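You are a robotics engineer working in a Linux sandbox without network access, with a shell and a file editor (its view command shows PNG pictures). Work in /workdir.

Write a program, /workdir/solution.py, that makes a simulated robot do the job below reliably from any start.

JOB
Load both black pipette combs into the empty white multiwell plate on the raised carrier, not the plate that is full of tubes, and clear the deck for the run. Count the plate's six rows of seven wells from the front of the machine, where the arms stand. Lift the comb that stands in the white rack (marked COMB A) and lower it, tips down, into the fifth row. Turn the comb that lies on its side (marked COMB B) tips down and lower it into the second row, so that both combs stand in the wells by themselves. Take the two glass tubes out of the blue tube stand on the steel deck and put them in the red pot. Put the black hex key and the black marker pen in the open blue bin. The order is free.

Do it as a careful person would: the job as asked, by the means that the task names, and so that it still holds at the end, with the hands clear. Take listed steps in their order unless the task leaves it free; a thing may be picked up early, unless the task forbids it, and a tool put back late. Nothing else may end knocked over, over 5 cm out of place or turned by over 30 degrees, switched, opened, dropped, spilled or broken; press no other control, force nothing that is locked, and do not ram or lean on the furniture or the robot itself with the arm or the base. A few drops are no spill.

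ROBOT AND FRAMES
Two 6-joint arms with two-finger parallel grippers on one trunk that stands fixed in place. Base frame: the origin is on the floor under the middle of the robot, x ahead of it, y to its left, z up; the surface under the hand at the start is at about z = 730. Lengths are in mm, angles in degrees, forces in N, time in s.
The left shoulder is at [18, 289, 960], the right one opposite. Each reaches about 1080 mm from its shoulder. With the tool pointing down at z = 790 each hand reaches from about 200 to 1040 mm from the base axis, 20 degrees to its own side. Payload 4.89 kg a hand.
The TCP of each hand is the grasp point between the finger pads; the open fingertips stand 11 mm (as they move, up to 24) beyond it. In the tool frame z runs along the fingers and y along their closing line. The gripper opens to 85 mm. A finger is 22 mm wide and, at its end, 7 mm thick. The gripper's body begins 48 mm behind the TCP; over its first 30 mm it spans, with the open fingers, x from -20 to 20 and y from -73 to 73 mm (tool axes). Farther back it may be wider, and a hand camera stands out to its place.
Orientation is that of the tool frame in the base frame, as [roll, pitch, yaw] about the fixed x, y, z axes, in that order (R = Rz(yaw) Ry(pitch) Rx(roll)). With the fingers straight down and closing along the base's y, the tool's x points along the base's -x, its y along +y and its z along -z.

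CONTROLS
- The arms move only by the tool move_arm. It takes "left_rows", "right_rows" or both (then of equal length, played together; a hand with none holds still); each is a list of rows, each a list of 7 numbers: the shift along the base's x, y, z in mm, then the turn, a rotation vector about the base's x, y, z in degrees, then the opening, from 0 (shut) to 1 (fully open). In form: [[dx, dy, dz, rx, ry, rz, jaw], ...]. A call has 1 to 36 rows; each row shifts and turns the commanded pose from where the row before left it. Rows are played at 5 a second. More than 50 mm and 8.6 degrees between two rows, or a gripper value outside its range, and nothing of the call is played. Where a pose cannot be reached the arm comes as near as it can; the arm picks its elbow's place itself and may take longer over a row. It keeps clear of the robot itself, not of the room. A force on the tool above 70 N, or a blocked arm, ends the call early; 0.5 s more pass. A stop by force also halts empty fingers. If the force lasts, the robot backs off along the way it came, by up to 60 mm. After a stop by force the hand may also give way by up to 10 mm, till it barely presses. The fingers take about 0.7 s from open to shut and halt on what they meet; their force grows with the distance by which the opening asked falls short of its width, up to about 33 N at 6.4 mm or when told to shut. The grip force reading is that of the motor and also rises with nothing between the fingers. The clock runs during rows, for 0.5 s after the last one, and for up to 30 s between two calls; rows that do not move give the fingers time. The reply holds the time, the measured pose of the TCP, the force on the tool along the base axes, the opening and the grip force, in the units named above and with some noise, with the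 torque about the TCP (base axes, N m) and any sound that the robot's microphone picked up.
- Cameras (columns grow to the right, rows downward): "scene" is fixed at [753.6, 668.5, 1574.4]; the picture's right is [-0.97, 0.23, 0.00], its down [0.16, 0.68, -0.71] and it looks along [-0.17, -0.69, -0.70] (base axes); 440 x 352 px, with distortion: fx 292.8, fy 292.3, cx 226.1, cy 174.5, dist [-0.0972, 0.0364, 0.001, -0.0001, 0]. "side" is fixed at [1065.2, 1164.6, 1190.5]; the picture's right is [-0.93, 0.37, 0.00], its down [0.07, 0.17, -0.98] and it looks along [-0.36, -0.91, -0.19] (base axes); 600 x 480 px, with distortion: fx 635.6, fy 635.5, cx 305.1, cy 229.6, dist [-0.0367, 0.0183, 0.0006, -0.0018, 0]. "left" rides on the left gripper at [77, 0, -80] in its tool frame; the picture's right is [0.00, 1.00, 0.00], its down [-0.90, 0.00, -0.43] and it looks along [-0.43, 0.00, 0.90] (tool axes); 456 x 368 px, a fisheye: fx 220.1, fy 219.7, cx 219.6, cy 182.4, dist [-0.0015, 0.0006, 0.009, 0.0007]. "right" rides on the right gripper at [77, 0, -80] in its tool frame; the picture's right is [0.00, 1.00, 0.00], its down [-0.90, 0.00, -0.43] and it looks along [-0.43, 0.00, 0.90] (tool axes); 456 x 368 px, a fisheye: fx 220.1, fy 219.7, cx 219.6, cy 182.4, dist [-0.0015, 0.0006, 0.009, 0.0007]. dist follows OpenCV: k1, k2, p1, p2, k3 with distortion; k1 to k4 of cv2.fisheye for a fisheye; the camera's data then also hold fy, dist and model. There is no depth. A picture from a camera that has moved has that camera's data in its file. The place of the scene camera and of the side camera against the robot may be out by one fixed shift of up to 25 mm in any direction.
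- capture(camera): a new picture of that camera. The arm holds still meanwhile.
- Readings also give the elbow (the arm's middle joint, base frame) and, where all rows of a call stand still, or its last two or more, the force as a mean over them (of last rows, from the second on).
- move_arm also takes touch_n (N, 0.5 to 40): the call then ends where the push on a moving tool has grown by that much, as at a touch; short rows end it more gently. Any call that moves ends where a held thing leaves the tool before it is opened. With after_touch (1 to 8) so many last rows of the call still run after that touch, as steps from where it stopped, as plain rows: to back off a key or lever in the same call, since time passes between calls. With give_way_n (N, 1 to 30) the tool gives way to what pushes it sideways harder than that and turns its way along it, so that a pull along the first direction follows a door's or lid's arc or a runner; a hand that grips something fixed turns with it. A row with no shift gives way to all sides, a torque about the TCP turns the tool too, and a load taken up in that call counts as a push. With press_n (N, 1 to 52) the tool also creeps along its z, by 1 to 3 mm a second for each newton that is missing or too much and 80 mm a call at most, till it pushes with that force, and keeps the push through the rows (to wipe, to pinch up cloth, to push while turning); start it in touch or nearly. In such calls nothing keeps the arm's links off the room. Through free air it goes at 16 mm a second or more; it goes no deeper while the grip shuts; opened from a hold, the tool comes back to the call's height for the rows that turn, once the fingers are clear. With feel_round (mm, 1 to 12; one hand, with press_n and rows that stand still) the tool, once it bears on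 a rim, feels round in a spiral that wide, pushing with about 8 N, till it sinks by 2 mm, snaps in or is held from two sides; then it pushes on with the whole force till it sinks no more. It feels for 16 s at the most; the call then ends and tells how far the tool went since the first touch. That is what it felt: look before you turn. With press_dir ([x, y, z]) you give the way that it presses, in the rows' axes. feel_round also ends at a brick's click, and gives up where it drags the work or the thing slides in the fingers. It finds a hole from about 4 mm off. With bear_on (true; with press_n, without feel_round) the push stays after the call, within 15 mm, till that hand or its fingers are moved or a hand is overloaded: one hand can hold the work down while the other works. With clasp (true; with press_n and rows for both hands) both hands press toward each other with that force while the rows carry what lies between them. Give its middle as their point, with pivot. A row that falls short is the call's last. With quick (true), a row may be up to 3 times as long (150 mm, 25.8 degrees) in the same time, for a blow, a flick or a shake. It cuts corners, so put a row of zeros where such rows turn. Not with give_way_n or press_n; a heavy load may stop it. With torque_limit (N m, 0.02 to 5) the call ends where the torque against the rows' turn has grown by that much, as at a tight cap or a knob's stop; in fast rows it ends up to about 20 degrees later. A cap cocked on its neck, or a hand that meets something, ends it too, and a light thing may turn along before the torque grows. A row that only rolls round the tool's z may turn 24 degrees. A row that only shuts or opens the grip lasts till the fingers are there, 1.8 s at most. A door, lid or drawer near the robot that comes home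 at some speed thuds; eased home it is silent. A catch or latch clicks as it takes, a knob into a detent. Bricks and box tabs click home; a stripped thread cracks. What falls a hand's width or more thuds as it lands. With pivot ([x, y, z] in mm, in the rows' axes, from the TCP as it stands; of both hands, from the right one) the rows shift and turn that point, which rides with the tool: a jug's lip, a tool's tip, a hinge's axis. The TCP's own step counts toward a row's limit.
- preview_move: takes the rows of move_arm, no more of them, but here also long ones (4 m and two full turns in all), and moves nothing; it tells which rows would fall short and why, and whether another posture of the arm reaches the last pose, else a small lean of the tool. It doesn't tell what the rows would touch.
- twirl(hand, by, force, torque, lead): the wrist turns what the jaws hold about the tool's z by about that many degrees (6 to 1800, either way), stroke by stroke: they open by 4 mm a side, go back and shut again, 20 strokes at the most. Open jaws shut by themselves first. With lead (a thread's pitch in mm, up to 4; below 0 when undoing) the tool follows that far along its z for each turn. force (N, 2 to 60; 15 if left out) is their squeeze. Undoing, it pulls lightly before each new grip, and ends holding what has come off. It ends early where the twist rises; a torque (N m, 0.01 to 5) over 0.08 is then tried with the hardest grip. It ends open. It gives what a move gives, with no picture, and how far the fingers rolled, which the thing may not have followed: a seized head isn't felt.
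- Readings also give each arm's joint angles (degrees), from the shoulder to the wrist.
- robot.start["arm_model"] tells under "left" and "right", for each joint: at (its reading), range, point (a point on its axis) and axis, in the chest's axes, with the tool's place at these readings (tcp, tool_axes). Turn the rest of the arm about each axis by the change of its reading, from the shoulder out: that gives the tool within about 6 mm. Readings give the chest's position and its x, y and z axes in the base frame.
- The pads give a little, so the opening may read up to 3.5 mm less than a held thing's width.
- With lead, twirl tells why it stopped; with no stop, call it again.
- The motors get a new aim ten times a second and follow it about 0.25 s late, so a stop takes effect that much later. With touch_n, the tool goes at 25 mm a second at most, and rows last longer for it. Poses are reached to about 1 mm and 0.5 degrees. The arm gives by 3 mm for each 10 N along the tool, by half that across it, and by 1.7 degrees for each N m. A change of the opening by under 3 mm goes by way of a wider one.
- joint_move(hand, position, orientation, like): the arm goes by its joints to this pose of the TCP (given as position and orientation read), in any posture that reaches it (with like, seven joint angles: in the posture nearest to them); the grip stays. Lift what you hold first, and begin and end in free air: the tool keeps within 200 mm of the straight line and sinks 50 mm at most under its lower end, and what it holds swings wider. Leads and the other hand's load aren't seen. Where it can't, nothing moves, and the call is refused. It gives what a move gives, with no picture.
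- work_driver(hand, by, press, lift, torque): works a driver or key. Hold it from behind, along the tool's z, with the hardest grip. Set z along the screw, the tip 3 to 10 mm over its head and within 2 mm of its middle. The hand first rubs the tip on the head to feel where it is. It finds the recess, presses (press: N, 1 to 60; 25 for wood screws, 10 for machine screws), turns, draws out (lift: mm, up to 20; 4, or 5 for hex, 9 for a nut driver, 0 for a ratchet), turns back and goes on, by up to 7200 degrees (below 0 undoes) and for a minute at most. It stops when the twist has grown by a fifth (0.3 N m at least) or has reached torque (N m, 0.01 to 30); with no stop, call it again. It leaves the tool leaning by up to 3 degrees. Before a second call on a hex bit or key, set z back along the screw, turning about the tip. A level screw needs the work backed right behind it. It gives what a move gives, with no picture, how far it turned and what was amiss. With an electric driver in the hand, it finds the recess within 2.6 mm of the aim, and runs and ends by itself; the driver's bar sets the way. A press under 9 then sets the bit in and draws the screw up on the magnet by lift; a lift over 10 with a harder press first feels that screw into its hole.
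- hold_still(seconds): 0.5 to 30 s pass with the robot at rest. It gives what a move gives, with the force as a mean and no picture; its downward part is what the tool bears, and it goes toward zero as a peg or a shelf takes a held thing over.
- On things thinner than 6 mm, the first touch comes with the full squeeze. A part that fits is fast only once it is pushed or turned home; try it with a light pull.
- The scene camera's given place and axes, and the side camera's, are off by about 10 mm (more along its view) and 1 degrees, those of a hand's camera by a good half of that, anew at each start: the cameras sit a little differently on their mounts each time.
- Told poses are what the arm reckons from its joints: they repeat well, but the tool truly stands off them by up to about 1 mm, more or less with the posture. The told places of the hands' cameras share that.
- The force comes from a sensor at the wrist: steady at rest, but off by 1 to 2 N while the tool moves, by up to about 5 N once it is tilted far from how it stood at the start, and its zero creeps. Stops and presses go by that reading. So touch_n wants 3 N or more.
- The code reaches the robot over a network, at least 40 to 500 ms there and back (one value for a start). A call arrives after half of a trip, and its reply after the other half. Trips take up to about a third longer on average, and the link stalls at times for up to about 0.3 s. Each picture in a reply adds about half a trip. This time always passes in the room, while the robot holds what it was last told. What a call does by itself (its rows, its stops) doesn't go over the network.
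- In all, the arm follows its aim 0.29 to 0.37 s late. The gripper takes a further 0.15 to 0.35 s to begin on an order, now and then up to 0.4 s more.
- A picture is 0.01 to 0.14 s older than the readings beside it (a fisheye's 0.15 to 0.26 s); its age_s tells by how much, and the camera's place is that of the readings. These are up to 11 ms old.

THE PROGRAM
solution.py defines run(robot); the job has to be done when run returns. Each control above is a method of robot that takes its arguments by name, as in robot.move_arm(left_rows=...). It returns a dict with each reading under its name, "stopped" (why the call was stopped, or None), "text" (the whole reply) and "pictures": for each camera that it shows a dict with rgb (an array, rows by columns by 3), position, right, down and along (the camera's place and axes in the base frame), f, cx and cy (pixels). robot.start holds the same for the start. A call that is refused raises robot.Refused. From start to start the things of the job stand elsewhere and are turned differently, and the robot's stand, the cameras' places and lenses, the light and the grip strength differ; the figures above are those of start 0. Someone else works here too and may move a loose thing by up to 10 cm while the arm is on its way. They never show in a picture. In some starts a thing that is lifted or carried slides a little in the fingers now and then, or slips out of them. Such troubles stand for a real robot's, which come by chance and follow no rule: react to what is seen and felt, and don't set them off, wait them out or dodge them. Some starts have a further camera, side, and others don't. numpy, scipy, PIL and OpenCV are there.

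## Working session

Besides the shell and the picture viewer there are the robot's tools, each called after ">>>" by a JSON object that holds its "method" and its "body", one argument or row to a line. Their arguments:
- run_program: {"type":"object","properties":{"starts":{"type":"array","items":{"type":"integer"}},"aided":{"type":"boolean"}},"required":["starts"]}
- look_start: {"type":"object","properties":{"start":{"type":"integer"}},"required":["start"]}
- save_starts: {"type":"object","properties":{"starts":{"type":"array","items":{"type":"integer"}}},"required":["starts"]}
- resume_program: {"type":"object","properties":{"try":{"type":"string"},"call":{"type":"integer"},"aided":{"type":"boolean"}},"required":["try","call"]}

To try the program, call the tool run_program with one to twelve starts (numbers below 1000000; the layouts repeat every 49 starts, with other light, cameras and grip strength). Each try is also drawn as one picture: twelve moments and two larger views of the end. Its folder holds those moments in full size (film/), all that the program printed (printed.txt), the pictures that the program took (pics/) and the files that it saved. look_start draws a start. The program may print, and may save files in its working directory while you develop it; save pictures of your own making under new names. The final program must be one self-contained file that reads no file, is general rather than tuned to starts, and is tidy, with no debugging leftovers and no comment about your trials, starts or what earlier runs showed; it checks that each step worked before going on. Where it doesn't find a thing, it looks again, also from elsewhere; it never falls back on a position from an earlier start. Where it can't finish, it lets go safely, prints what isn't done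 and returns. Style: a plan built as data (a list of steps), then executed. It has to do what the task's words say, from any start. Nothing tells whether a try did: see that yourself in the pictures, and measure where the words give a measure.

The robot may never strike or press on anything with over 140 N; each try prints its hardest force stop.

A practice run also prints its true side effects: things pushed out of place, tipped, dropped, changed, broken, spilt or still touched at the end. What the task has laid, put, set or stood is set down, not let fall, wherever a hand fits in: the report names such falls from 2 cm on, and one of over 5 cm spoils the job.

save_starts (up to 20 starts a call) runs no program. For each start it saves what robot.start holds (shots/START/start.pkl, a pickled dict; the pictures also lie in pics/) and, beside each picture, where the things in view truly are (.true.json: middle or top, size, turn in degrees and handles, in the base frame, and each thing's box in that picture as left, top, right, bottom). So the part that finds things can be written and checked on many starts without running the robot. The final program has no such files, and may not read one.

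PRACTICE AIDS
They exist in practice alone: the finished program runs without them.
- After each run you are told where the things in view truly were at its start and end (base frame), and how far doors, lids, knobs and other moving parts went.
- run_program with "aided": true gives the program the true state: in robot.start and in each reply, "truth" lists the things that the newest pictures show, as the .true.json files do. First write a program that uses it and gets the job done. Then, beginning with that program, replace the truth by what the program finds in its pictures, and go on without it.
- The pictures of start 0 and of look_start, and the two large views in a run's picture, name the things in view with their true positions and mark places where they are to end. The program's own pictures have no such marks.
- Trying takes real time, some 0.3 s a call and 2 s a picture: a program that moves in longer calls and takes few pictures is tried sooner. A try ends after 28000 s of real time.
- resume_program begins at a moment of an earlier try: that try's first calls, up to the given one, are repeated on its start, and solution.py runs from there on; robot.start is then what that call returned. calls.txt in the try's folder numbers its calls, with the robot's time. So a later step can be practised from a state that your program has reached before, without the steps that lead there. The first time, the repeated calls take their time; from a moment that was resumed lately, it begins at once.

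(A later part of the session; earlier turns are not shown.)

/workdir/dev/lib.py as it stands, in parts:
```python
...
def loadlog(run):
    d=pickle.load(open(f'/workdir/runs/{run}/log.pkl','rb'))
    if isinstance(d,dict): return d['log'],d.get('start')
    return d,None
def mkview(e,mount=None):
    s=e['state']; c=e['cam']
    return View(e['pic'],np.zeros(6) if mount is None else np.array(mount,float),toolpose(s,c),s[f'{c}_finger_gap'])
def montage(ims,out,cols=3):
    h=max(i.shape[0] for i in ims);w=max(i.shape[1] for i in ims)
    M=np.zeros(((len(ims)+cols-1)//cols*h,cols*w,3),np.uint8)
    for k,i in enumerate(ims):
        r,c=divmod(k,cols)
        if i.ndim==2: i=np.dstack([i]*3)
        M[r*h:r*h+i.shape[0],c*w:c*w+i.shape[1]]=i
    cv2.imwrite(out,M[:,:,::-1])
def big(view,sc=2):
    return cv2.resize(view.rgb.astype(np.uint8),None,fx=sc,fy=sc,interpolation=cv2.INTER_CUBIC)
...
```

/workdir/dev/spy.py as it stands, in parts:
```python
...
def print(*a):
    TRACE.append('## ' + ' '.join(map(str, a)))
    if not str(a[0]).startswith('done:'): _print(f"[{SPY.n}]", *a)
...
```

>>> {"method": "run_program", "body": {
  "starts": [0,3],
  "aided": true
}}

```text
start 0: the program ran to its end; ended at 848 s after 362 calls; force stops 0; side effects: none; picture: runs/009_start0/film.png
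truly, at the start (base frame, mm): pipette comb middle [650.0, 340.0, 815.0], turned -90.0 degrees; left plate fifth row top [926.0, -183.0, 964.0], turned -90.0 degrees; pipette comb middle [915.0, 91.0, 751.0], turned -82.0 degrees; left plate second row top [836.0, -183.0, 964.0], turned -90.0 degrees; glass tube middle [650.0, -236.0, 788.0], turned -90.0 degrees; reject pot middle [471.0, -270.0, 773.0], turned 15.0 degrees; glass tube middle [650.0, -308.0, 788.0], turned -90.0 degrees; hex key middle [581.0, -291.0, 732.0], turned 84.0 degrees; parts bin middle [441.0, 115.0, 792.0], turned -54.0 degrees; marker pen middle [469.0, -106.0, 739.0], turned -84.0 degrees; glass tube middle [805.0, -350.0, 955.0], turned -90.0 degrees; glass tube middle [805.0, -378.0, 955.0], turned -90.0 degrees; glass tube middle [805.0, -407.0, 955.0], turned -90.0 degrees; glass tube middle [805.0, -435.0, 955.0], turned -90.0 degrees; glass tube middle [836.0, -350.0, 955.0], turned -90.0 degrees; glass tube middle [836.0, -378.0, 955.0], turned -90.0 degrees
truly, at the end (base frame, mm): pipette comb middle [671.0, 336.0, 816.0], turned -92.0 degrees; left plate fifth row top [926.0, -182.0, 964.0], turned -90.0 degrees; pipette comb middle [915.0, 91.0, 751.0], turned -82.0 degrees; left plate second row top [835.0, -182.0, 964.0], turned -90.0 degrees; glass tube middle [448.0, -266.0, 778.0], turned -119.0 degrees; reject pot middle [471.0, -270.0, 773.0], turned 15.0 degrees; glass tube middle [495.0, -266.0, 778.0], turned -116.0 degrees; hex key middle [581.0, -281.0, 732.0], turned 82.0 degrees; parts bin middle [441.0, 115.0, 792.0], turned -54.0 degrees; marker pen middle [437.0, 112.0, 743.0], turned 36.0 degrees
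truly, parts that move: spray bottle trigger turns from 0 (shut) to 20 (open) degrees: -0 at the start, -0 to -0 on the way, -0 at the end; plate carrier turns from 0 (shut) to 180 (open) degrees: 0 at the start, 0 to 0 on the way, 0 at the end; digital scale tare button slides from 0 (shut) to 2 (open) mm: -0 at the start, -0 to -0 on the way, -0 at the end; black feed screw turns from 0 (shut) to 360 (open) degrees: -0 at the start, -0 to -0 on the way, -0 at the end; middle left machine door turns from 0 (shut) to 100 (open) degrees: 0 at the start, 0 to 0 on the way, 0 at the end; lift column slides from 0 (shut) to 120 (open) mm: -0 at the start, -0 to -0 on the way, -0 at the end
[78] second tube into the pot: a tube is missing from the stand
[116] hex key into the bin: the fingers missed the key
[132] hex key into the bin: the fingers missed the key
[148] hex key into the bin: the fingers missed the key
[253] comb A into the fifth row: the tips do not go into the wells
[273] comb A into the fifth row: the fingers missed the comb A
[283] comb A into the fifth row: the fingers missed the comb A
[311] comb B into the second row: the comb B is nowhere to be seen
[336] comb B into the second row: the comb B is nowhere to be seen
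[361] comb B into the second row: the comb B is nowhere to be seen
[362] not done: hex key into the bin; comb A into the fifth row; comb B into the second row

start 3: the program ran to its end; ended at 681 s after 269 calls; force stops 0; side effects: none; picture: runs/009_start3/film.png
truly, at the start (base frame, mm): pipette comb middle [650.0, 290.0, 815.0], turned -90.0 degrees; left plate fifth row top [926.0, -233.0, 964.0], turned -90.0 degrees; pipette comb middle [915.0, 41.0, 751.0], turned -82.0 degrees; left plate second row top [835.0, -233.0, 964.0], turned -90.0 degrees; glass tube middle [650.0, -286.0, 788.0], turned -90.0 degrees; reject pot middle [456.0, -597.0, 773.0], turned -160.0 degrees; glass tube middle [650.0, -358.0, 788.0], turned -90.0 degrees; hex key middle [570.0, -209.0, 732.0], turned 21.0 degrees; parts bin middle [454.0, 127.0, 792.0], turned 29.0 degrees; marker pen middle [391.0, -179.0, 739.0], turned 154.0 degrees; glass tube middle [805.0, -457.0, 955.0], turned -90.0 degrees; glass tube middle [805.0, -428.0, 955.0], turned -90.0 degrees; glass tube middle [805.0, -400.0, 955.0], turned -90.0 degrees; glass tube middle [805.0, -485.0, 955.0], turned -90.0 degrees; glass tube middle [805.0, -514.0, 955.0], turned -90.0 degrees; glass tube middle [805.0, -542.0, 955.0], turned -90.0 degrees
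truly, at the end (base frame, mm): pipette comb middle [944.0, -233.0, 1043.0], turned -90.0 degrees; left plate fifth row top [927.0, -233.0, 964.0], turned -90.0 degrees; pipette comb middle [915.0, 41.0, 751.0], turned -82.0 degrees; left plate second row top [836.0, -233.0, 964.0], turned -90.0 degrees; glass tube middle [434.0, -602.0, 777.0], turned -107.0 degrees; reject pot middle [456.0, -597.0, 773.0], turned -160.0 degrees; glass tube middle [480.0, -598.0, 778.0], turned -102.0 degrees; hex key middle [571.0, -208.0, 732.0], turned 19.0 degrees; parts bin middle [454.0, 127.0, 792.0], turned 29.0 degrees; marker pen middle [458.0, 124.0, 743.0], turned 119.0 degrees
truly, parts that move: plate carrier turns from 0 (shut) to 180 (open) degrees: 0 at the start, 0 to 0 on the way, -0 at the end; spray bottle trigger turns from 0 (shut) to 20 (open) degrees: -0 at the start, -0 to -0 on the way, -0 at the end; digital scale tare button slides from 0 (shut) to 2 (open) mm: -0 at the start, -0 to -0 on the way, -0 at the end; black feed screw turns from 0 (shut) to 360 (open) degrees: -0 at the start, -0 to -0 on the way, -0 at the end; main switch turns from 0 (shut) to 90 (open) degrees: 90 at the start, 90 to 90 on the way, 90 at the end; feed button slides from 0 (shut) to 4 (open) mm: -0 at the start, -0 to -0 on the way, -0 at the end; swap button slides from 0 (shut) to 4 (open) mm: -0 at the start, -0 to -0 on the way, -0 at the end; lift column slides from 0 (shut) to 120 (open) mm: -0 at the start, -0 to -0 on the way, -0 at the end
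[109] hex key into the bin: the fingers missed the key
[125] hex key into the bin: the fingers missed the key
[141] hex key into the bin: the fingers missed the key
[193] comb A into the fifth row: comb A is not seen standing in row 5
[193] comb A into the fifth row: no room for the hand at comb A
[193] comb A into the fifth row: no room for the hand at comb A
[218] comb B into the second row: the comb B is nowhere to be seen
[243] comb B into the second row: the comb B is nowhere to be seen
[268] comb B into the second row: the comb B is nowhere to be seen
[269] not done: hex key into the bin; comb A into the fifth row; comb B into the second row
```

```bash
cd /workdir && cut -c1-210 runs/009_start0/trace.txt | grep -v "travel n" | sed -n 1,150p
```

```text
3 PIC0 right find_plate/_calibrate
5 PIC1 right find_plate/_calibrate
7 PIC2 right find_plate/_calibrate
9 PIC3 right find_plate/_calibrate
11 PIC4 right find_plate/_calibrate
13 PIC5 right find_plate/_calibrate
15 PIC6 right find_plate/_calibrate
18 PIC7 right find_plate/_calibrate
      calibrate: [880.3, -182.2, 990.9] yaw-0.1 z[0.0, 0.0, 1.0] [4.09, 5.34, 16.74, -0.21, 0.19, 0.15] cpu0.5
## done: find the empty plate
21 PIC8 left find_rack/_calibrate
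23 PIC9 left find_rack/_calibrate
26 PIC10 left find_rack/_calibrate
28 PIC11 left find_rack/_calibrate
30 PIC12 left find_rack/_calibrate
32 PIC13 left find_rack/_calibrate
34 PIC14 left find_rack/_calibrate
37 PIC15 left find_rack/_calibrate
      calibrate: [702.2, 341.4, 773.8] yaw-0.2 z[0.0, 0.0, 1.0] [5.36, 1.49, 9.6, -0.0, 0.68, 0.26] cpu0.2
39 PIC16 left find_rack/look_at
        score 0.42
      standing: comb A 0.42 [633.8, 341.2, 736.9] yaw-0.3 z[0.075, -0.0, 0.997] ERR[-0.2, 1.1, 1.4] tyaw-90.0 tilt5/4.3 dyaw-0.3 H[-1.2, 1.0, 1.2] cpu0.4
        score 0.30
      standing: comb A 0.30 [637.1, 341.3, 735.9] yaw179.5 z[-0.082, -0.001, 0.997] ERR[-29.5, 1.3, 0.4] tyaw-90.0 tilt5/4.7 dyaw-0.5 H[-52.8, 1.3, 0.1] cpu0.2
        score 0.02
      standing: comb A 0.02 [771.5, 341.1, 735.8] yaw-0.2 z[-0.01, 0.0, 1.0] ERR[130.7, 1.1, 1.4] tyaw-90.0 tilt5/0.6 dyaw-0.2 H[124.5, 1.1, 2.0] cpu0.3
        score 0.18
      standing: comb A 0.18 [780.9, 341.1, 736.5] yaw179.8 z[-0.378, 0.001, 0.926] ERR[91.2, 1.3, -7.7] tyaw-90.0 tilt5/22.2 dyaw-0.2 H[50.7, 1.4, -14.1] cpu0.2
      note: comb A [633.8, 341.2, 736.9] yaw-0.3 z[0.075, -0.0, 0.997] ERR[-0.2, 1.1, 1.4] tyaw-90.0 tilt5/4.3 dyaw-0.3 H[-1.2, 1.0, 1.2] cpu0.0
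## done: find the rack
42 PIC17 right survey/look_at
44 PIC18 right survey/look_at
46 PIC19 right survey/look_at
48 PIC20 right survey/look_at
      spot: bin 0.37 cpu6.1
      note: bin [441.9, 117.4, 730.0] yaw-144.6 z[-0.0, -0.0, 1.0] ERR[0.9, 2.4, 0.5] tyaw-54.0 tilt0/0.0 cpu0.0
      spot: pot 0.57 cpu0.6
      note: pot [470.9, -269.4, 730.0] yaw-0.0 z[-0.0, 0.0, 1.0] ERR[-0.1, 0.6, 0.0] tyaw15.0 tilt0/0.0 cpu0.0
      spot: stand 0.65 cpu3.0
      note: stand [650.4, -310.2, 730.0] yaw0.3 z[-0.0, -0.0, 1.0] cpu0.0
      spot: pen 0.66 cpu5.9
      note: pen [470.1, -105.3, 730.0] yaw-84.6 z[0.0, -0.0, 1.0] ERR[1.1, 0.7, 0.0] tyaw-84.0 tilt0/0.0 cpu0.0
      spot: key 0.76 cpu7.9
      note: key [595.7, -292.5, 730.0] yaw83.5 z[0.0, 0.0, 1.0] ERR[-0.7, 0.2, 0.5] tyaw84.0 tilt0/0.0 cpu0.0
## done: survey the deck
50 PIC21 right discard_tube/tubes_in_stand/locate/look_at
        score 0.57
      note: stand [650.1, -309.2, 730.0] yaw-0.1 z[-0.0, -0.0, 1.0] cpu0.0
52 PIC22 right discard_tube/tubes_in_stand
54 PIC23 right discard_tube/tubes_in_stand
      fit_tube: 0.10 ERR[-0.1, -73.1, -1.0] tyaw-90.0 tilt3/0.2 cpu0.3
      fit_tube: 0.11 ERR[0.2, -37.0, -1.0] tyaw-90.0 tilt3/0.5 cpu0.1
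      fit_tube: 0.31 ERR[0.3, -0.2, -1.0] tyaw-90.0 tilt3/2.2 cpu0.1
      fit_tube: 0.10 ERR[-0.3, 35.0, -1.0] tyaw-90.0 tilt3/0.9 cpu0.1
      fit_tube: 0.20 ERR[0.2, -0.5, -0.9] tyaw-90.0 tilt3/1.4 cpu0.1
      note: tube [649.9, -309.9, 741.0] yaw-0.1 z[0.01, 0.036, 0.999] ERR[0.3, -0.2, -1.0] tyaw-90.0 tilt3/2.2 cpu0.0
56 PIC24 right discard_tube/approach
      fit_tube: 0.51 ERR[0.3, 0.4, -1.0] tyaw-90.0 tilt3/3.4 cpu0.1
      note: tube [649.8, -310.3, 741.1] yaw-0.1 z[0.011, 0.059, 0.998] ERR[0.3, 0.4, -1.0] tyaw-90.0 tilt3/3.4 cpu0.0
57 t165 r discard_tube/close_in/line n5 -> [649.9, -306.1, 892.0] F[-0.5, 0.2, 0.4] T[-0.03, -0.06, 0.04] gap44.5 g0.1
58 t168 r discard_tube/close_in/feel n10 -> [651.4, -305.6, 841.8] F[-0.5, 1.0, -0.4] T[-0.15, -0.07, 0.06] gap44.5 g0.1
59 t169 r discard_tube/close_in/trim n4 -> [650.7, -304.4, 842.0] F[0.0, 0.2, 0.2] T[-0.02, 0.03, 0.02] gap44.5 g0.0
60 t171 r discard_tube/close_in/trim n4 -> [650.3, -305.6, 842.2] F[0.0, 0.6, -0.9] T[-0.05, 0.02, 0.02] gap44.5 g0.0
61 t172 r discard_tube/close_in/trim n4 -> [650.3, -305.5, 842.1] F[0.2, 0.6, -0.3] T[-0.07, 0.03, 0.01] gap44.5 g0.1
62 t174 r discard_tube/take/grip n3 -> [651.7, -304.6, 841.9] F[-1.1, 0.4, 0.0] T[-0.01, -0.15, 0.01] gap22.4 g12.5
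      note: tube None cpu0.0
63 t177 r discard_tube/carry n11 -> [650.4, -305.3, 942.5] F[0.5, 0.1, -0.6] T[-0.01, 0.06, 0.01] gap22.4 g12.8
65 PIC25 right discard_tube/over
        score 0.73
      note: pot [471.0, -268.9, 730.0] yaw-0.0 z[-0.0, 0.0, 1.0] ERR[0.0, 1.1, 0.0] tyaw15.0 tilt0/0.0 cpu0.0
66 t182 r discard_tube/over/trim n4 -> [493.3, -269.4, 945.1] F[-0.5, 0.5, -0.6] T[-0.04, -0.07, 0.01] gap22.4 g12.7
67 t184 r discard_tube/over/trim n4 -> [493.2, -270.6, 945.1] F[-0.5, 0.7, -1.0] T[-0.06, -0.03, 0.01] gap22.4 g12.7
68 t186 r discard_tube/over/trim n4 -> [492.3, -269.4, 945.0] F[0.1, 0.5, -0.8] T[-0.05, 0.02, 0.0] gap22.4 g12.9
69 t188 r discard_tube/lower/line n9 -> [493.3, -269.2, 855.6] F[-0.1, 0.1, -0.3] T[0.0, -0.02, 0.02] gap22.4 g12.2
70 t192 r discard_tube/lower/feel n17 -> [493.4, -268.8, 833.3] F[0.2, 0.1, -0.2] T[-0.01, -0.02, 0.01] gap22.4 g12.0 STOP stopped in row 17 (right hand): the force on the tool changed by as mu
71 t194 r discard_tube/let_go/grip n3 -> [493.4, -268.7, 833.3] F[-0.8, 0.1, -0.2] T[0.03, -0.1, 0.0] gap33.3 g0.1
      note: tube [481.2, -268.5, 733.0] yaw-30.2 z[0.116, 0.003, 0.993] ERR[0.5, 1.6, -113.3] tyaw-121.0 tilt5/6.6 cpu0.0
72 t196 r discard_tube/let_go/line n8 -> [492.9, -269.2, 942.9] F[0.4, 0.7, -0.7] T[-0.09, 0.08, 0.01] gap33.3 g0.1
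      note: tube None cpu0.0
## done: first tube into the pot
74 PIC26 right discard_tube/tubes_in_stand/locate/look_at
        score 0.61
      note: stand [650.3, -308.8, 730.0] yaw-0.2 z[-0.0, -0.0, 1.0] cpu0.0
76 PIC27 right discard_tube/tubes_in_stand
78 PIC28 right discard_tube/tubes_in_stand
      fit_tube: 0.09 ERR[-0.1, -144.7, -1.0] tyaw-90.0 tilt3/0.3 cpu0.2
      fit_tube: 0.10 ERR[0.2, -108.8, -1.0] tyaw-90.0 tilt3/0.0 cpu0.1
      fit_tube: 0.10 ERR[-0.1, -72.7, -1.1] tyaw-90.0 tilt3/0.8 cpu0.1
      fit_tube: 0.09 ERR[0.5, -36.8, -1.0] tyaw-90.0 tilt3/0.2 cpu0.1
      fit_tube: 0.19 ERR[0.5, -0.3, -0.9] tyaw-90.0 tilt3/1.1 cpu0.1
## second tube into the pot: a tube is missing from the stand
80 PIC29 right discard_tube/tubes_in_stand/locate/look_at
        score 0.63
      note: stand [650.3, -308.7, 730.0] yaw-0.2 z[-0.0, -0.0, 1.0] cpu0.0
82 PIC30 right discard_tube/tubes_in_stand
84 PIC31 right discard_tube/tubes_in_stand
      fit_tube: 0.09 ERR[-0.2, -144.7, -1.0] tyaw-90.0 tilt3/0.4 cpu0.2
      fit_tube: 0.10 ERR[0.0, -108.8, -1.0] tyaw-90.0 tilt3/0.3 cpu0.1
      fit_tube: 0.10 ERR[-0.0, -72.7, -1.0] tyaw-90.0 tilt3/0.7 cpu0.1
      fit_tube: 0.09 ERR[0.5, -36.7, -1.0] tyaw-90.0 tilt3/0.2 cpu0.1
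      fit_tube: 0.25 ERR[0.6, 0.2, -1.0] tyaw-90.0 tilt3/2.2 cpu0.1
      note: tube [650.5, -237.5, 741.1] yaw-0.2 z[0.003, 0.038, 0.999] ERR[0.6, 0.2, -1.0] tyaw-90.0 tilt3/2.2 cpu0.0
86 PIC32 right discard_tube/approach
      fit_tube: 0.43 ERR[0.8, 0.6, -0.9] tyaw-90.0 tilt3/3.0 cpu0.1
      note: tube [650.3, -237.8, 741.1] yaw-0.2 z[0.011, 0.052, 0.999] ERR[0.8, 0.6, -0.9] tyaw-90.0 tilt3/3.0 cpu0.0
87 t224 r discard_tube/close_in/line n5 -> [651.1, -234.4, 892.4] F[0.0, 0.6, -0.2] T[-0.08, 0.01, 0.02] gap44.5 g0.0
88 t227 r discard_tube/close_in/feel n11 -> [651.0, -232.5, 843.0] F[-0.1, 0.8, -0.1] T[-0.09, -0.02, 0.03] gap44.5 g0.1
89 t229 r discard_tube/close_in/trim n4 -> [650.8, -233.6, 842.2] F[0.1, 0.7, -0.9] T[-0.07, 0.01, 0.04] gap44.5 g0.1
90 t230 r discard_tube/close_in/trim n4 -> [651.9, -233.7, 842.2] F[0.3, 0.2, -0.3] T[-0.02, 0.05, 0.02] gap44.5 g0.1
91 t232 r discard_tube/close_in/trim n4 -> [651.0, -233.6, 842.3] F[0.3, 0.7, 0.1] T[-0.07, 0.06, 0.02] gap44.5 g0.1
92 t234 r discard_tube/take/grip n3 -> [651.0, -233.5, 842.3] F[0.3, 0.2, 0.5] T[-0.01, 0.05, 0.02] gap22.4 g12.7
      note: tube None cpu0.0
93 t237 r discard_tube/carry n11 -> [651.1, -233.6, 942.5] F[-0.3, 0.2, -0.9] T[-0.02, -0.03, 0.01] gap22.4 g12.6
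95 PIC33 right discard_tube/over
        score 0.54
      note: pot [472.5, -269.1, 730.0] yaw0.0 z[-0.0, -0.0, 1.0] ERR[1.5, 0.9, 0.0] tyaw15.0 tilt0/0.0 cpu0.0
96 t243 r discard_tube/over/trim n4 -> [450.8, -269.6, 945.6] F[-0.4, 0.2, 0.4] T[-0.03, -0.05, 0.02] gap22.4 g12.6
97 t244 r discard_tube/over/trim n4 -> [450.8, -269.8, 945.6] F[-0.1, 0.2, 0.2] T[-0.01, 0.02, 0.03] gap22.4 g13.3
98 t246 r discard_tube/over/trim n4 -> [449.9, -269.6, 945.5] F[-0.1, 0.6, 0.1] T[-0.08, 0.01, 0.01] gap22.4 g12.3
99 t248 r discard_tube/lower/line n9 -> [450.5, -270.3, 854.8] F[0.6, 0.6, -0.4] T[-0.04, 0.04, 0.03] gap22.4 g12.1
100 t252 r discard_tube/lower/feel n16 -> [450.5, -270.3, 833.3] F[0.1, 0.4, 1.0] T[-0.07, -0.03, 0.03] gap22.4 g12.5 STOP stopped in row 16 (right hand): the force on the tool changed by as mu
101 t254 r discard_tube/let_go/grip n3 -> [450.5, -270.3, 833.3] F[-0.2, 0.3, 0.3] T[-0.04, -0.05, 0.04] gap33.3 g0.0
      note: tube [463.3, -269.2, 732.9] yaw-30.6 z[-0.118, -0.005, 0.993] ERR[-37.2, -3.4, 0.5] tyaw-116.0 tilt19/6.8 cpu0.0
102 t256 r discard_tube/let_go/line n8 -> [449.9, -270.2, 942.8] F[0.0, 0.1, -0.3] T[-0.01, 0.0, 0.03] gap33.3 g0.0
      note: tube None cpu0.0
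## done: second tube into the pot
104 PIC34 right stow/locate/look_at
        score 0.79
      note: key [596.6, -291.7, 730.0] yaw83.8 z[0.0, 0.0, 1.0] ERR[0.2, 1.0, 0.5] tyaw84.0 tilt0/0.0 cpu0.0
106 PIC35 right stow/approach
        score 0.79
      note: key [596.4, -292.1, 730.0] yaw84.0 z[0.0, 0.0, 1.0] ERR[0.0, 0.5, 0.5] tyaw84.0 tilt0/0.0 cpu0.0
107 t266 r stow/close_in/line n5 -> [592.9, -246.2, 808.5] F[-0.2, 0.5, -0.6] T[-0.06, -0.02, 0.02] gap19.0 g0.0
108 t269 r stow/close_in/feel n10 -> [584.2, -244.9, 762.6] F[-0.2, 1.0, -0.3] T[-0.11, -0.02, 0.04] gap19.0 g0.0
109 t270 r stow/close_in/trim n4 -> [583.8, -245.7, 762.8] F[-0.2, 0.4, -0.1] T[-0.03, -0.01, 0.02] gap19.0 g0.1
110 t272 r stow/close_in/trim n4 -> [584.8, -246.0, 761.7] F[0.3, 0.3, -0.4] T[-0.01, 0.04, 0.0] gap19.0 g0.1
111 t273 r stow/close_in/trim n4 -> [583.8, -245.9, 762.8] F[0.0, -0.2, -1.0] T[0.03, 0.02, 0.0] gap19.0 g0.1
112 t276 r stow/feel n11 -> [584.7, -246.2, 756.7] F[0.1, 1.2, 0.1] T[-0.15, -0.01, 0.03] gap19.0 g0.0 STOP stopped in row 9 (right hand): the force on the tool changed by as muc
113 t277 r stow/trim n4 -> [585.1, -245.2, 757.6] F[0.1, 0.5, -0.2] T[-0.07, -0.01, 0.01] gap19.0 g0.0
114 t279 r stow/trim n4 -> [583.7, -245.7, 757.6] F[0.0, 0.3, -0.9] T[-0.04, 0.02, 0.0] gap19.0 g0.0
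115 t280 r stow/trim n4 -> [584.4, -245.7, 758.4] F[0.1, 0.0, -0.6] T[0.04, 0.02, 0.0] gap19.0 g0.0
116 t282 r stow/take/grip n3 -> [584.7, -245.6, 760.7] F[-1.5, 0.5, 5.7] T[0.0, -0.08, 0.0] gap0.0 g22.9
## hex key into the bin: the fingers missed the key
117 t284 r recover/grip n3 -> [584.7, -245.6, 761.0] F[-1.1, 0.1, -0.7] T[0.03, -0.13, -0.01] gap8.2 g0.1
118 t286 r recover/line n9 -> [599.7, -247.6, 847.0] F[-0.6, -0.3, -0.6] T[0.09, -0.06, -0.03] gap8.2 g0.0
120 PIC36 right stow/locate/look_at
        score 0.77
      note: key [596.9, -290.2, 730.0] yaw83.6 z[0.0, 0.0, 1.0] ERR[0.5, 1.5, 0.5] tyaw84.0 tilt0/0.0 cpu0.0
122 PIC37 right stow/approach
        score 0.84
```

```bash
cd /workdir && cut -c1-200 runs/009_start0/trace.txt | grep -v "travel n" | grep -v "/trim n" | awk '/^149 /{f=1} f' | sed -n 1,150p | sed 's/load_comb\///; s/stopped in row/row/' | cut -c1-175
```

```text
149 t352 r recover/grip n3 -> [585.5, -242.1, 761.3] F[-0.5, 0.6, 1.4] T[0.05, -0.08, 0.04] gap8.2 g0.2
150 t354 r recover/line n9 -> [599.8, -244.9, 847.1] F[-0.4, 0.7, -0.9] T[-0.09, -0.06, 0.01] gap8.2 g0.0
152 PIC40 right stow/locate/look_at
        score 0.69
      note: pen [470.2, -105.0, 730.0] yaw-84.7 z[0.0, -0.0, 1.0] ERR[1.2, 1.0, 0.0] tyaw-84.0 tilt0/0.0 cpu0.0
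154 PIC41 right stow/approach
        score 0.65
      note: pen [469.9, -105.4, 730.0] yaw-84.4 z[0.0, -0.0, 1.0] ERR[0.9, 0.6, 0.0] tyaw-84.0 tilt0/0.0 cpu0.0
155 t365 r stow/close_in/line n5 -> [470.3, -108.4, 806.0] F[-0.5, 0.1, 0.8] T[0.0, -0.08, 0.04] gap30.9 g0.0
156 t368 r stow/close_in/feel n10 -> [470.4, -108.2, 756.1] F[0.3, 0.0, 0.0] T[0.02, 0.02, 0.03] gap30.9 g0.1
160 t375 r stow/take/grip n3 -> [470.4, -109.3, 756.3] F[-0.2, 0.2, 0.6] T[-0.03, -0.02, 0.05] gap16.3 g32.7
      note: pen None cpu0.0
161 t377 r stow/carry n8 -> [469.9, -109.0, 857.0] F[0.2, 0.3, -1.3] T[-0.03, 0.0, 0.0] gap16.3 g32.9
164 PIC42 right stow/over
        score 0.48
      note: bin [438.8, 115.8, 730.0] yaw-144.3 z[0.0, -0.0, 1.0] ERR[-2.2, 0.8, 0.5] tyaw-54.0 tilt0/0.0 cpu0.0
168 t393 r stow/lower/line n12 -> [438.1, 115.3, 775.2] F[-0.1, 0.5, 0.0] T[-0.04, 0.02, 0.02] gap16.3 g32.7
169 t396 r stow/lower/feel n13 -> [439.0, 115.3, 760.7] F[-0.4, 0.2, 0.9] T[-0.02, -0.08, 0.03] gap16.3 g33.0 STOP row 12 (right hand): the force on the tool changed by as mu
170 t398 r stow/let_go/grip n3 -> [438.9, 115.3, 760.7] F[-0.6, -0.1, 0.4] T[0.02, -0.1, 0.03] gap28.6 g0.1
      note: pen [435.8, 113.0, 734.4] yaw35.6 z[0.005, -0.001, 1.0] ERR[-4.2, -2.0, -150.6] tyaw35.0 tilt2/0.3 cpu0.0
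171 t400 r stow/let_go/line n10 -> [439.1, 115.3, 910.5] F[-0.5, 0.2, -0.3] T[-0.02, -0.09, -0.01] gap28.6 g0.1
173 PIC43 right stow/lies_in_bin/look_at
        score 0.54
      note: bin [439.3, 114.7, 730.0] yaw-144.6 z[0.0, -0.0, 1.0] ERR[-1.7, -0.3, 0.5] tyaw-54.0 tilt0/0.0 cpu0.0
      spot: pen 0.76 cpu0.3
      note: pen [436.1, 114.3, 735.0] yaw35.0 z[0.0, 0.0, 1.0] ERR[-0.9, 2.3, 1.0] tyaw36.0 tilt0/0.0 cpu0.0
## done: marker pen into the bin
175 PIC44 right take_standing/approach
        score 0.45
      standing: comb A 0.45 [634.0, 341.3, 739.9] yaw-0.0 z[0.084, -0.002, 0.996] ERR[0.8, 1.2, 4.3] tyaw-90.0 tilt5/4.8 dyaw-0.0 H[0.3, 1.1, 4.1] cpu0.4
      note: comb A [634.0, 341.3, 739.9] yaw-0.0 z[0.084, -0.002, 0.996] ERR[0.8, 1.2, 4.3] tyaw-90.0 tilt5/4.8 dyaw-0.0 H[0.3, 1.1, 4.1] cpu0.0
176 t409 r take_standing/close_in/line n5 -> [634.2, 323.7, 921.5] F[0.0, 1.6, 1.7] T[-0.25, 0.12, -0.1] gap55.1 g0.1
177 t412 r take_standing/close_in/feel n10 -> [662.6, 340.8, 885.8] F[-0.2, 1.7, 1.2] T[-0.24, 0.05, -0.11] gap55.1 g0.1
181 t419 r take_standing/take/grip n3 -> [662.7, 340.4, 884.9] F[1.5, 0.9, 1.8] T[-0.3, 0.1, -0.17] gap24.8 g32.6
      note: comb A None cpu0.0
182 t422 r take_standing/carry n13 -> [673.4, 340.9, 1014.7] F[0.6, 2.0, -3.7] T[-0.24, 0.06, -0.13] gap24.8 g32.9
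183 PIC45 right seat/measure_held_comb
        score 0.29
        score 0.33
        score 0.25
      measure_held_comb: [635.7, 338.8, 874.1] yaw-2.3 z[0.15, 0.025, 0.988] ERR[-2.4, -1.5, 7.2] tyaw-90.0 tilt5/8.8 dyaw-2.1 H[1.0, -0.3, 6.0] cpu0.8
187 PIC46 right seat/measure_held_comb
        score 0.34
        score 0.35
        score 0.36
      measure_held_comb: [927.2, -177.6, 1035.6] yaw2.8 z[0.0, -0.03, 1.0] ERR[-2.8, 0.5, 6.0] tyaw-88.0 tilt4/1.7 dyaw0.9 H[1.7, 1.1, 5.5] cpu0.8
188 t436 r seat/line n6 -> [939.4, -185.3, 1167.5] F[0.6, 2.6, -3.2] T[-0.3, 0.16, -0.17] gap24.8 g32.8
189 PIC47 right seat/measure_held_comb
        score 0.36
        score 0.36
        score 0.36
      measure_held_comb: [924.3, -183.8, 1021.8] yaw-0.8 z[0.008, 0.0, 1.0] ERR[-3.0, 1.1, 6.2] tyaw-91.0 tilt4/0.5 dyaw0.2 H[1.0, 0.0, 5.6] cpu0.8
190 t439 r seat/line n5 -> [939.8, -183.8, 1167.4] F[-0.3, 2.5, -2.5] T[-0.34, 0.16, -0.23] gap24.8 g32.7
194 t448 r seat/feel n26 -> [938.7, -184.6, 1124.7] F[-0.5, 2.2, -1.1] T[-0.1, 0.19, -0.13] gap24.8 g32.8 STOP row 20 (right hand): the force on the tool changed by as mu
195 t451 r seat/line n10 -> [940.1, -183.6, 1167.0] F[0.5, 1.8, -3.6] T[-0.23, 0.13, -0.1] gap24.8 g32.7
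196 PIC48 right seat/measure_held_comb
        score 0.36
        score 0.36
        score 0.36
      measure_held_comb: [927.4, -183.0, 1021.1] yaw-0.5 z[-0.007, 0.007, 1.0] ERR[-2.2, 0.4, 5.7] tyaw-90.0 tilt4/0.6 dyaw-0.5 H[1.9, 0.8, 5.3] cpu0.8
197 t454 r seat/line n5 -> [939.6, -183.9, 1167.7] F[-0.2, 1.7, -3.5] T[-0.2, 0.05, -0.13] gap24.8 g32.5
201 t464 r seat/feel n26 -> [938.8, -183.3, 1125.0] F[-1.8, 1.6, -1.8] T[-0.18, 0.32, -0.05] gap24.8 g33.0 STOP row 21 (right hand): the force on the tool changed by as mu
202 t466 r seat/line n10 -> [939.8, -184.4, 1166.6] F[-0.2, 2.3, -3.2] T[-0.3, 0.09, -0.21] gap24.8 g32.7
203 PIC49 right seat/measure_held_comb
        score 0.37
        score 0.37
        score 0.35
      measure_held_comb: [925.3, -183.1, 1020.6] yaw-0.6 z[0.005, 0.001, 1.0] ERR[-1.3, 0.9, 5.1] tyaw-90.0 tilt3/0.3 dyaw-0.6 H[1.5, -0.1, 4.6] cpu0.8
204 t469 r seat/line n5 -> [942.0, -183.2, 1168.2] F[0.1, 1.7, -3.2] T[-0.21, 0.09, -0.12] gap24.8 g32.4
205 PIC50 right seat/measure_held_comb
        score 0.36
        score 0.36
        score 0.36
      measure_held_comb: [927.0, -182.4, 1022.6] yaw-0.2 z[0.007, 0.004, 1.0] ERR[-1.4, 0.8, 5.0] tyaw-90.0 tilt3/0.5 dyaw-0.2 H[1.5, -0.0, 5.4] cpu0.9
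206 t472 r seat/line n5 -> [942.2, -184.1, 1167.5] F[0.0, 2.0, -3.7] T[-0.21, 0.08, -0.17] gap24.8 g32.7
209 t480 r seat/feel n26 -> [941.6, -183.6, 1124.4] F[-2.7, 3.7, -2.7] T[-0.22, 0.26, -0.24] gap24.8 g32.7 STOP row 20 (right hand): the force on the tool changed by as mu
210 t482 r seat/line n10 -> [942.8, -183.7, 1167.5] F[-0.5, 2.0, -3.7] T[-0.24, 0.0, -0.2] gap24.8 g32.9
211 PIC51 right seat/measure_held_comb
        score 0.35
        score 0.35
        score 0.34
      measure_held_comb: [928.9, -184.1, 1021.0] yaw1.0 z[-0.005, 0.008, 1.0] ERR[-0.5, 0.7, 4.6] tyaw-90.0 tilt2/0.6 dyaw1.0 H[0.7, 0.3, 4.1] cpu0.8
212 t485 r seat/line n5 -> [938.2, -183.1, 1168.2] F[-0.3, 1.8, -2.9] T[-0.26, 0.1, -0.19] gap24.8 g32.5
213 PIC52 right seat/measure_held_comb
        score 0.34
        score 0.35
        score 0.35
      measure_held_comb: [922.2, -182.9, 1022.1] yaw0.0 z[0.007, 0.007, 1.0] ERR[-1.3, 0.6, 5.5] tyaw-91.0 tilt2/0.5 dyaw1.0 H[0.6, 0.1, 5.0] cpu0.9
214 t488 r seat/line n5 -> [937.8, -183.6, 1167.7] F[-0.5, 1.9, -3.0] T[-0.25, 0.08, -0.18] gap24.8 g33.3
216 t495 r seat/feel n26 -> [938.0, -183.6, 1116.0] F[0.6, 1.8, -1.2] T[-0.11, 0.06, -0.1] gap24.8 g32.3 STOP row 24 (right hand): the force on the tool changed by as mu
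217 t498 r seat/line n11 -> [938.3, -183.2, 1167.4] F[0.1, 1.8, -3.5] T[-0.22, 0.09, -0.16] gap24.8 g33.1
218 PIC53 right seat/measure_held_comb
        score 0.34
        score 0.35
        score 0.35
      measure_held_comb: [924.4, -182.6, 1020.7] yaw0.0 z[-0.009, 0.004, 1.0] ERR[-1.4, 0.7, 4.3] tyaw-91.0 tilt2/0.6 dyaw1.0 H[0.6, -0.1, 4.9] cpu0.9
219 t501 r seat/line n5 -> [940.5, -181.3, 1168.4] F[-0.7, 1.9, -3.7] T[-0.21, -0.02, -0.21] gap24.8 g32.8
220 PIC54 right seat/measure_held_comb
        score 0.35
        score 0.35
        score 0.35
      measure_held_comb: [925.0, -180.2, 1021.9] yaw0.1 z[0.001, 0.001, 1.0] ERR[-0.9, 0.9, 4.3] tyaw-91.0 tilt1/0.1 dyaw1.1 H[0.7, -0.0, 4.8] cpu0.8
221 t504 r seat/line n5 -> [941.4, -181.2, 1168.0] F[-0.8, 2.4, -3.7] T[-0.26, -0.01, -0.26] gap24.8 g32.7
225 t514 r seat/feel n26 -> [940.1, -181.5, 1116.4] F[-0.4, 1.3, -1.1] T[-0.09, 0.12, -0.14] gap24.8 g32.9 STOP row 24 (right hand): the force on the tool changed by as mu
226 t517 r seat/line n11 -> [941.6, -180.8, 1167.4] F[-0.4, 1.9, -3.6] T[-0.25, 0.01, -0.19] gap24.8 g33.4
227 PIC55 right seat/measure_held_comb
        score 0.35
        score 0.35
        score 0.35
      measure_held_comb: [926.6, -180.6, 1020.9] yaw0.1 z[-0.003, 0.007, 1.0] ERR[-0.7, 0.9, 4.4] tyaw-91.0 tilt1/0.4 dyaw1.1 H[-0.4, 0.4, 5.0] cpu0.8
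228 t519 r seat/line n5 -> [941.5, -186.3, 1167.8] F[0.1, 2.6, -3.6] T[-0.3, 0.07, -0.22] gap24.8 g32.7
229 PIC56 right seat/measure_held_comb
        score 0.35
        score 0.35
        score 0.34
      measure_held_comb: [925.7, -184.4, 1021.2] yaw0.3 z[0.0, -0.006, 1.0] ERR[-1.2, 1.2, 4.7] tyaw-91.0 tilt1/0.3 dyaw1.3 H[0.3, -0.1, 4.1] cpu0.9
230 t522 r seat/line n5 -> [941.0, -186.1, 1168.7] F[-1.0, 2.4, -3.3] T[-0.29, 0.01, -0.26] gap24.8 g32.1
234 t532 r seat/feel n26 -> [941.3, -185.4, 1120.9] F[-0.5, 3.8, -3.5] T[-0.06, 0.0, -0.23] gap24.8 g32.8 STOP row 21 (right hand): the force on the tool changed by as mu
235 t535 r seat/line n10 -> [941.2, -186.6, 1168.6] F[-0.5, 2.0, -4.4] T[-0.17, -0.06, -0.19] gap24.8 g32.8
236 PIC57 right seat/measure_held_comb
        score 0.35
        score 0.35
        score 0.35
      measure_held_comb: [926.5, -185.7, 1022.2] yaw-0.0 z[-0.008, 0.002, 1.0] ERR[-1.1, 0.5, 4.8] tyaw-91.0 tilt1/0.5 dyaw1.0 H[-0.1, 0.6, 4.4] cpu0.9
237 t537 r seat/line n5 -> [947.0, -184.2, 1167.3] F[0.0, 2.2, -2.9] T[-0.29, 0.15, -0.18] gap24.8 g33.0
238 PIC58 right seat/measure_held_comb
        score 0.35
        score 0.35
        score 0.35
      measure_held_comb: [931.1, -183.2, 1021.1] yaw-0.3 z[0.002, 0.003, 1.0] ERR[-0.7, 1.0, 4.6] tyaw-91.0 tilt1/0.2 dyaw0.7 H[-0.1, 0.1, 5.1] cpu0.9
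239 t540 r seat/line n5 -> [946.0, -183.5, 1168.2] F[0.6, 2.2, -2.7] T[-0.29, 0.22, -0.15] gap24.8 g32.5
243 t550 r seat/feel n26 -> [945.7, -183.3, 1116.1] F[-0.6, 2.9, -0.2] T[0.01, 0.32, -0.13] gap24.8 g32.7 STOP row 23 (right hand): the force on the tool changed by as mu
244 t553 r seat/line n11 -> [947.8, -184.3, 1167.0] F[0.1, 2.7, -4.8] T[-0.21, -0.06, -0.25] gap24.8 g33.1
245 PIC59 right seat/measure_held_comb
        score 0.38
        score 0.33
        score 0.35
      measure_held_comb: [930.3, -185.4, 1020.5] yaw0.3 z[0.012, 0.015, 1.0] ERR[-0.8, 0.9, 4.9] tyaw-91.0 tilt2/1.1 dyaw1.3 H[-0.6, -0.1, 4.3] cpu0.9
246 t556 r seat/line n6 -> [936.0, -183.5, 1168.8] F[0.0, 1.6, -3.9] T[-0.18, 0.01, -0.15] gap24.8 g32.4
247 PIC60 right seat/measure_held_comb
        score 0.38
        score 0.36
        score 0.24
      measure_held_comb: [920.8, -183.5, 1022.1] yaw-0.2 z[-0.004, 0.009, 1.0] ERR[0.5, 0.2, 4.6] tyaw-91.0 tilt1/0.6 dyaw0.8 H[-0.3, 0.6, 4.1] cpu0.9
248 t559 r seat/line n5 -> [936.4, -183.5, 1168.6] F[-0.4, 1.7, -2.7] T[-0.25, 0.09, -0.17] gap24.8 g32.9
252 t569 r seat/feel n26 -> [936.9, -183.6, 1115.3] F[0.5, 1.1, -1.8] T[-0.15, -0.04, -0.04] gap24.8 g33.4 STOP row 24 (right hand): the force on the tool changed by as mu
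253 t572 r seat/line n11 -> [936.2, -183.2, 1168.5] F[-0.4, 2.3, -4.2] T[-0.23, -0.02, -0.22] gap24.8 g32.5
## comb A into the fifth row: the tips do not go into the wells
254 t574 r recover/line n3 -> [936.2, -183.1, 1168.5] F[-0.5, 2.4, -4.1] T[-0.24, -0.02, -0.24] gap24.8 g32.5
258 t585 r recover/feel n4 -> [672.2, 340.3, 999.0] F[0.3, 1.4, -3.4] T[-0.22, 0.04, -0.05] gap24.8 g32.3
```

```bash
cd /workdir && cat >> dev/lib.py <<'EOF'
def views_of(run):
    log,_=loadlog(run); M=log[-1]['mounts']; out=[]
    for e in log:
        v=mkview(e,M[e['cam']]); v.tag=e['tag']; v.truth=e['truth']; v.e=e; out.append(v)
    return out
def truths(v,name): return [t for t in (v.truth or []) if t['name']==name]
def save(im,name='tmp/a.png'): cv2.imwrite('/workdir/'+name,im[:,:,::-1])
EOF
cat > dev/c1.py <<'EOF'
from lib import *
V=views_of('009_start0')
for i,v in enumerate(V):
    if i>43: print(i,v.e['cam'],v.tag,v.eye.round(),[(t['centre'],t['tilt'],t['handles']) for t in truths(v,'pipette comb')]) if i in(44,45,47,60,61,62,63,64,65,66,67,68) else 0
save(big(V[47],2))
montage([big(V[i],1) for i in (16,44,63,64,65,66)],'tmp/b.png')
EOF
python3 dev/c1.py; grep -n "spot\|PIC" runs/009_start0/trace.txt | sed -n '/PIC62/,/PIC76/p'
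```

```text
44 right load_comb/take_standing/approach [522. 265. 967.] [([650.0, 340.0, 815.0], 5, [[662.0, 340.0, 874.0]]), ([915.0, 91.0, 751.0], 90, [[974.0, 99.0, 745.0]])]
45 right load_comb/seat/measure_held_comb [ 591.  299. 1025.] [([660.0, 342.0, 945.0], 5, [[672.0, 342.0, 1004.0]]), ([915.0, 91.0, 751.0], 90, [[974.0, 99.0, 745.0]])]
47 right load_comb/seat/measure_held_comb [ 856. -226. 1165.] [([938.0, -185.0, 1096.0], 4, [[941.0, -184.0, 1156.0]]), ([915.0, 91.0, 751.0], 90, [[974.0, 99.0, 745.0]])]
60 right load_comb/seat/measure_held_comb [ 851. -221. 1163.] [([930.0, -183.0, 1098.0], 1, [[937.0, -183.0, 1158.0]]), ([915.0, 91.0, 751.0], 90, [[974.0, 99.0, 745.0]])]
61 right load_comb/take_standing/approach [ 540.  261. 1022.] [([671.0, 336.0, 816.0], 29, [[705.0, 332.0, 865.0]]), ([915.0, 91.0, 751.0], 90, [[974.0, 99.0, 745.0]])]
62 right load_comb/take_standing/approach [ 542.  261. 1022.] [([671.0, 336.0, 816.0], 29, [[705.0, 332.0, 865.0]]), ([915.0, 91.0, 751.0], 90, [[974.0, 99.0, 745.0]])]
63 left load_comb/take_lying/locate/look_at [ 802.  138. 1091.] [([671.0, 336.0, 816.0], 29, [[705.0, 332.0, 865.0]]), ([915.0, 91.0, 751.0], 90, [[974.0, 99.0, 745.0]])]
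64 left load_comb/take_lying/locate/look_at [ 546.  167. 1091.] [([671.0, 336.0, 816.0], 29, [[705.0, 332.0, 865.0]]), ([915.0, 91.0, 751.0], 90, [[974.0, 99.0, 745.0]])]
65 left load_comb/take_lying/locate/look_at [ 734.  348. 1091.] [([671.0, 336.0, 816.0], 29, [[705.0, 332.0, 865.0]]), ([915.0, 91.0, 751.0], 90, [[974.0, 99.0, 745.0]])]
66 left load_comb/take_lying/locate/look_at [ 389.  330. 1091.] [([671.0, 336.0, 816.0], 29, [[705.0, 332.0, 865.0]]), ([915.0, 91.0, 751.0], 90, [[974.0, 99.0, 745.0]])]
67 left load_comb/take_lying/locate/look_at [ 413.   67. 1091.] [([671.0, 336.0, 816.0], 29, [[705.0, 332.0, 865.0]]), ([915.0, 91.0, 751.0], 90, [[974.0, 99.0, 745.0]])]
68 right load_comb/take_lying/locate/look_at [ 371. -422. 1088.] [([671.0, 336.0, 816.0], 29, [[705.0, 332.0, 865.0]]), ([915.0, 91.0, 751.0], 90, [[974.0, 99.0, 745.0]])]
443:277 PIC62 right load_comb/take_standing/approach
459:289 PIC63 left load_comb/take_lying/locate/look_at
460:      spot: comb A 0.00 cpu0.0
462:291 PIC64 left load_comb/take_lying/locate/look_at
463:      spot: comb A 0.09 cpu0.4
465:293 PIC65 left load_comb/take_lying/locate/look_at
466:      spot: comb A 0.00 cpu0.1
468:295 PIC66 left load_comb/take_lying/locate/look_at
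469:      spot: comb A 0.06 cpu0.3
471:297 PIC67 left load_comb/take_lying/locate/look_at
472:      spot: comb A 0.00 cpu0.0
475:300 PIC68 right load_comb/take_lying/locate/look_at
476:      spot: comb A 0.00 cpu0.0
478:302 PIC69 right load_comb/take_lying/locate/look_at
479:      spot: comb A 0.11 cpu1.0
481:304 PIC70 right load_comb/take_lying/locate/look_at
482:      spot: comb A 0.00 cpu0.0
484:306 PIC71 right load_comb/take_lying/locate/look_at
485:      spot: comb A 0.00 cpu0.0
487:308 PIC72 right load_comb/take_lying/locate/look_at
488:      spot: comb A 0.07 cpu0.8
491:311 PIC73 right load_comb/take_lying/locate/look_at
492:      spot: comb A 0.00 cpu0.0
496:314 PIC74 left load_comb/take_lying/locate/look_at
497:      spot: comb A 0.00 cpu0.0
499:316 PIC75 left load_comb/take_lying/locate/look_at
500:      spot: comb A 0.10 cpu0.4
502:318 PIC76 left load_comb/take_lying/locate/look_at
```

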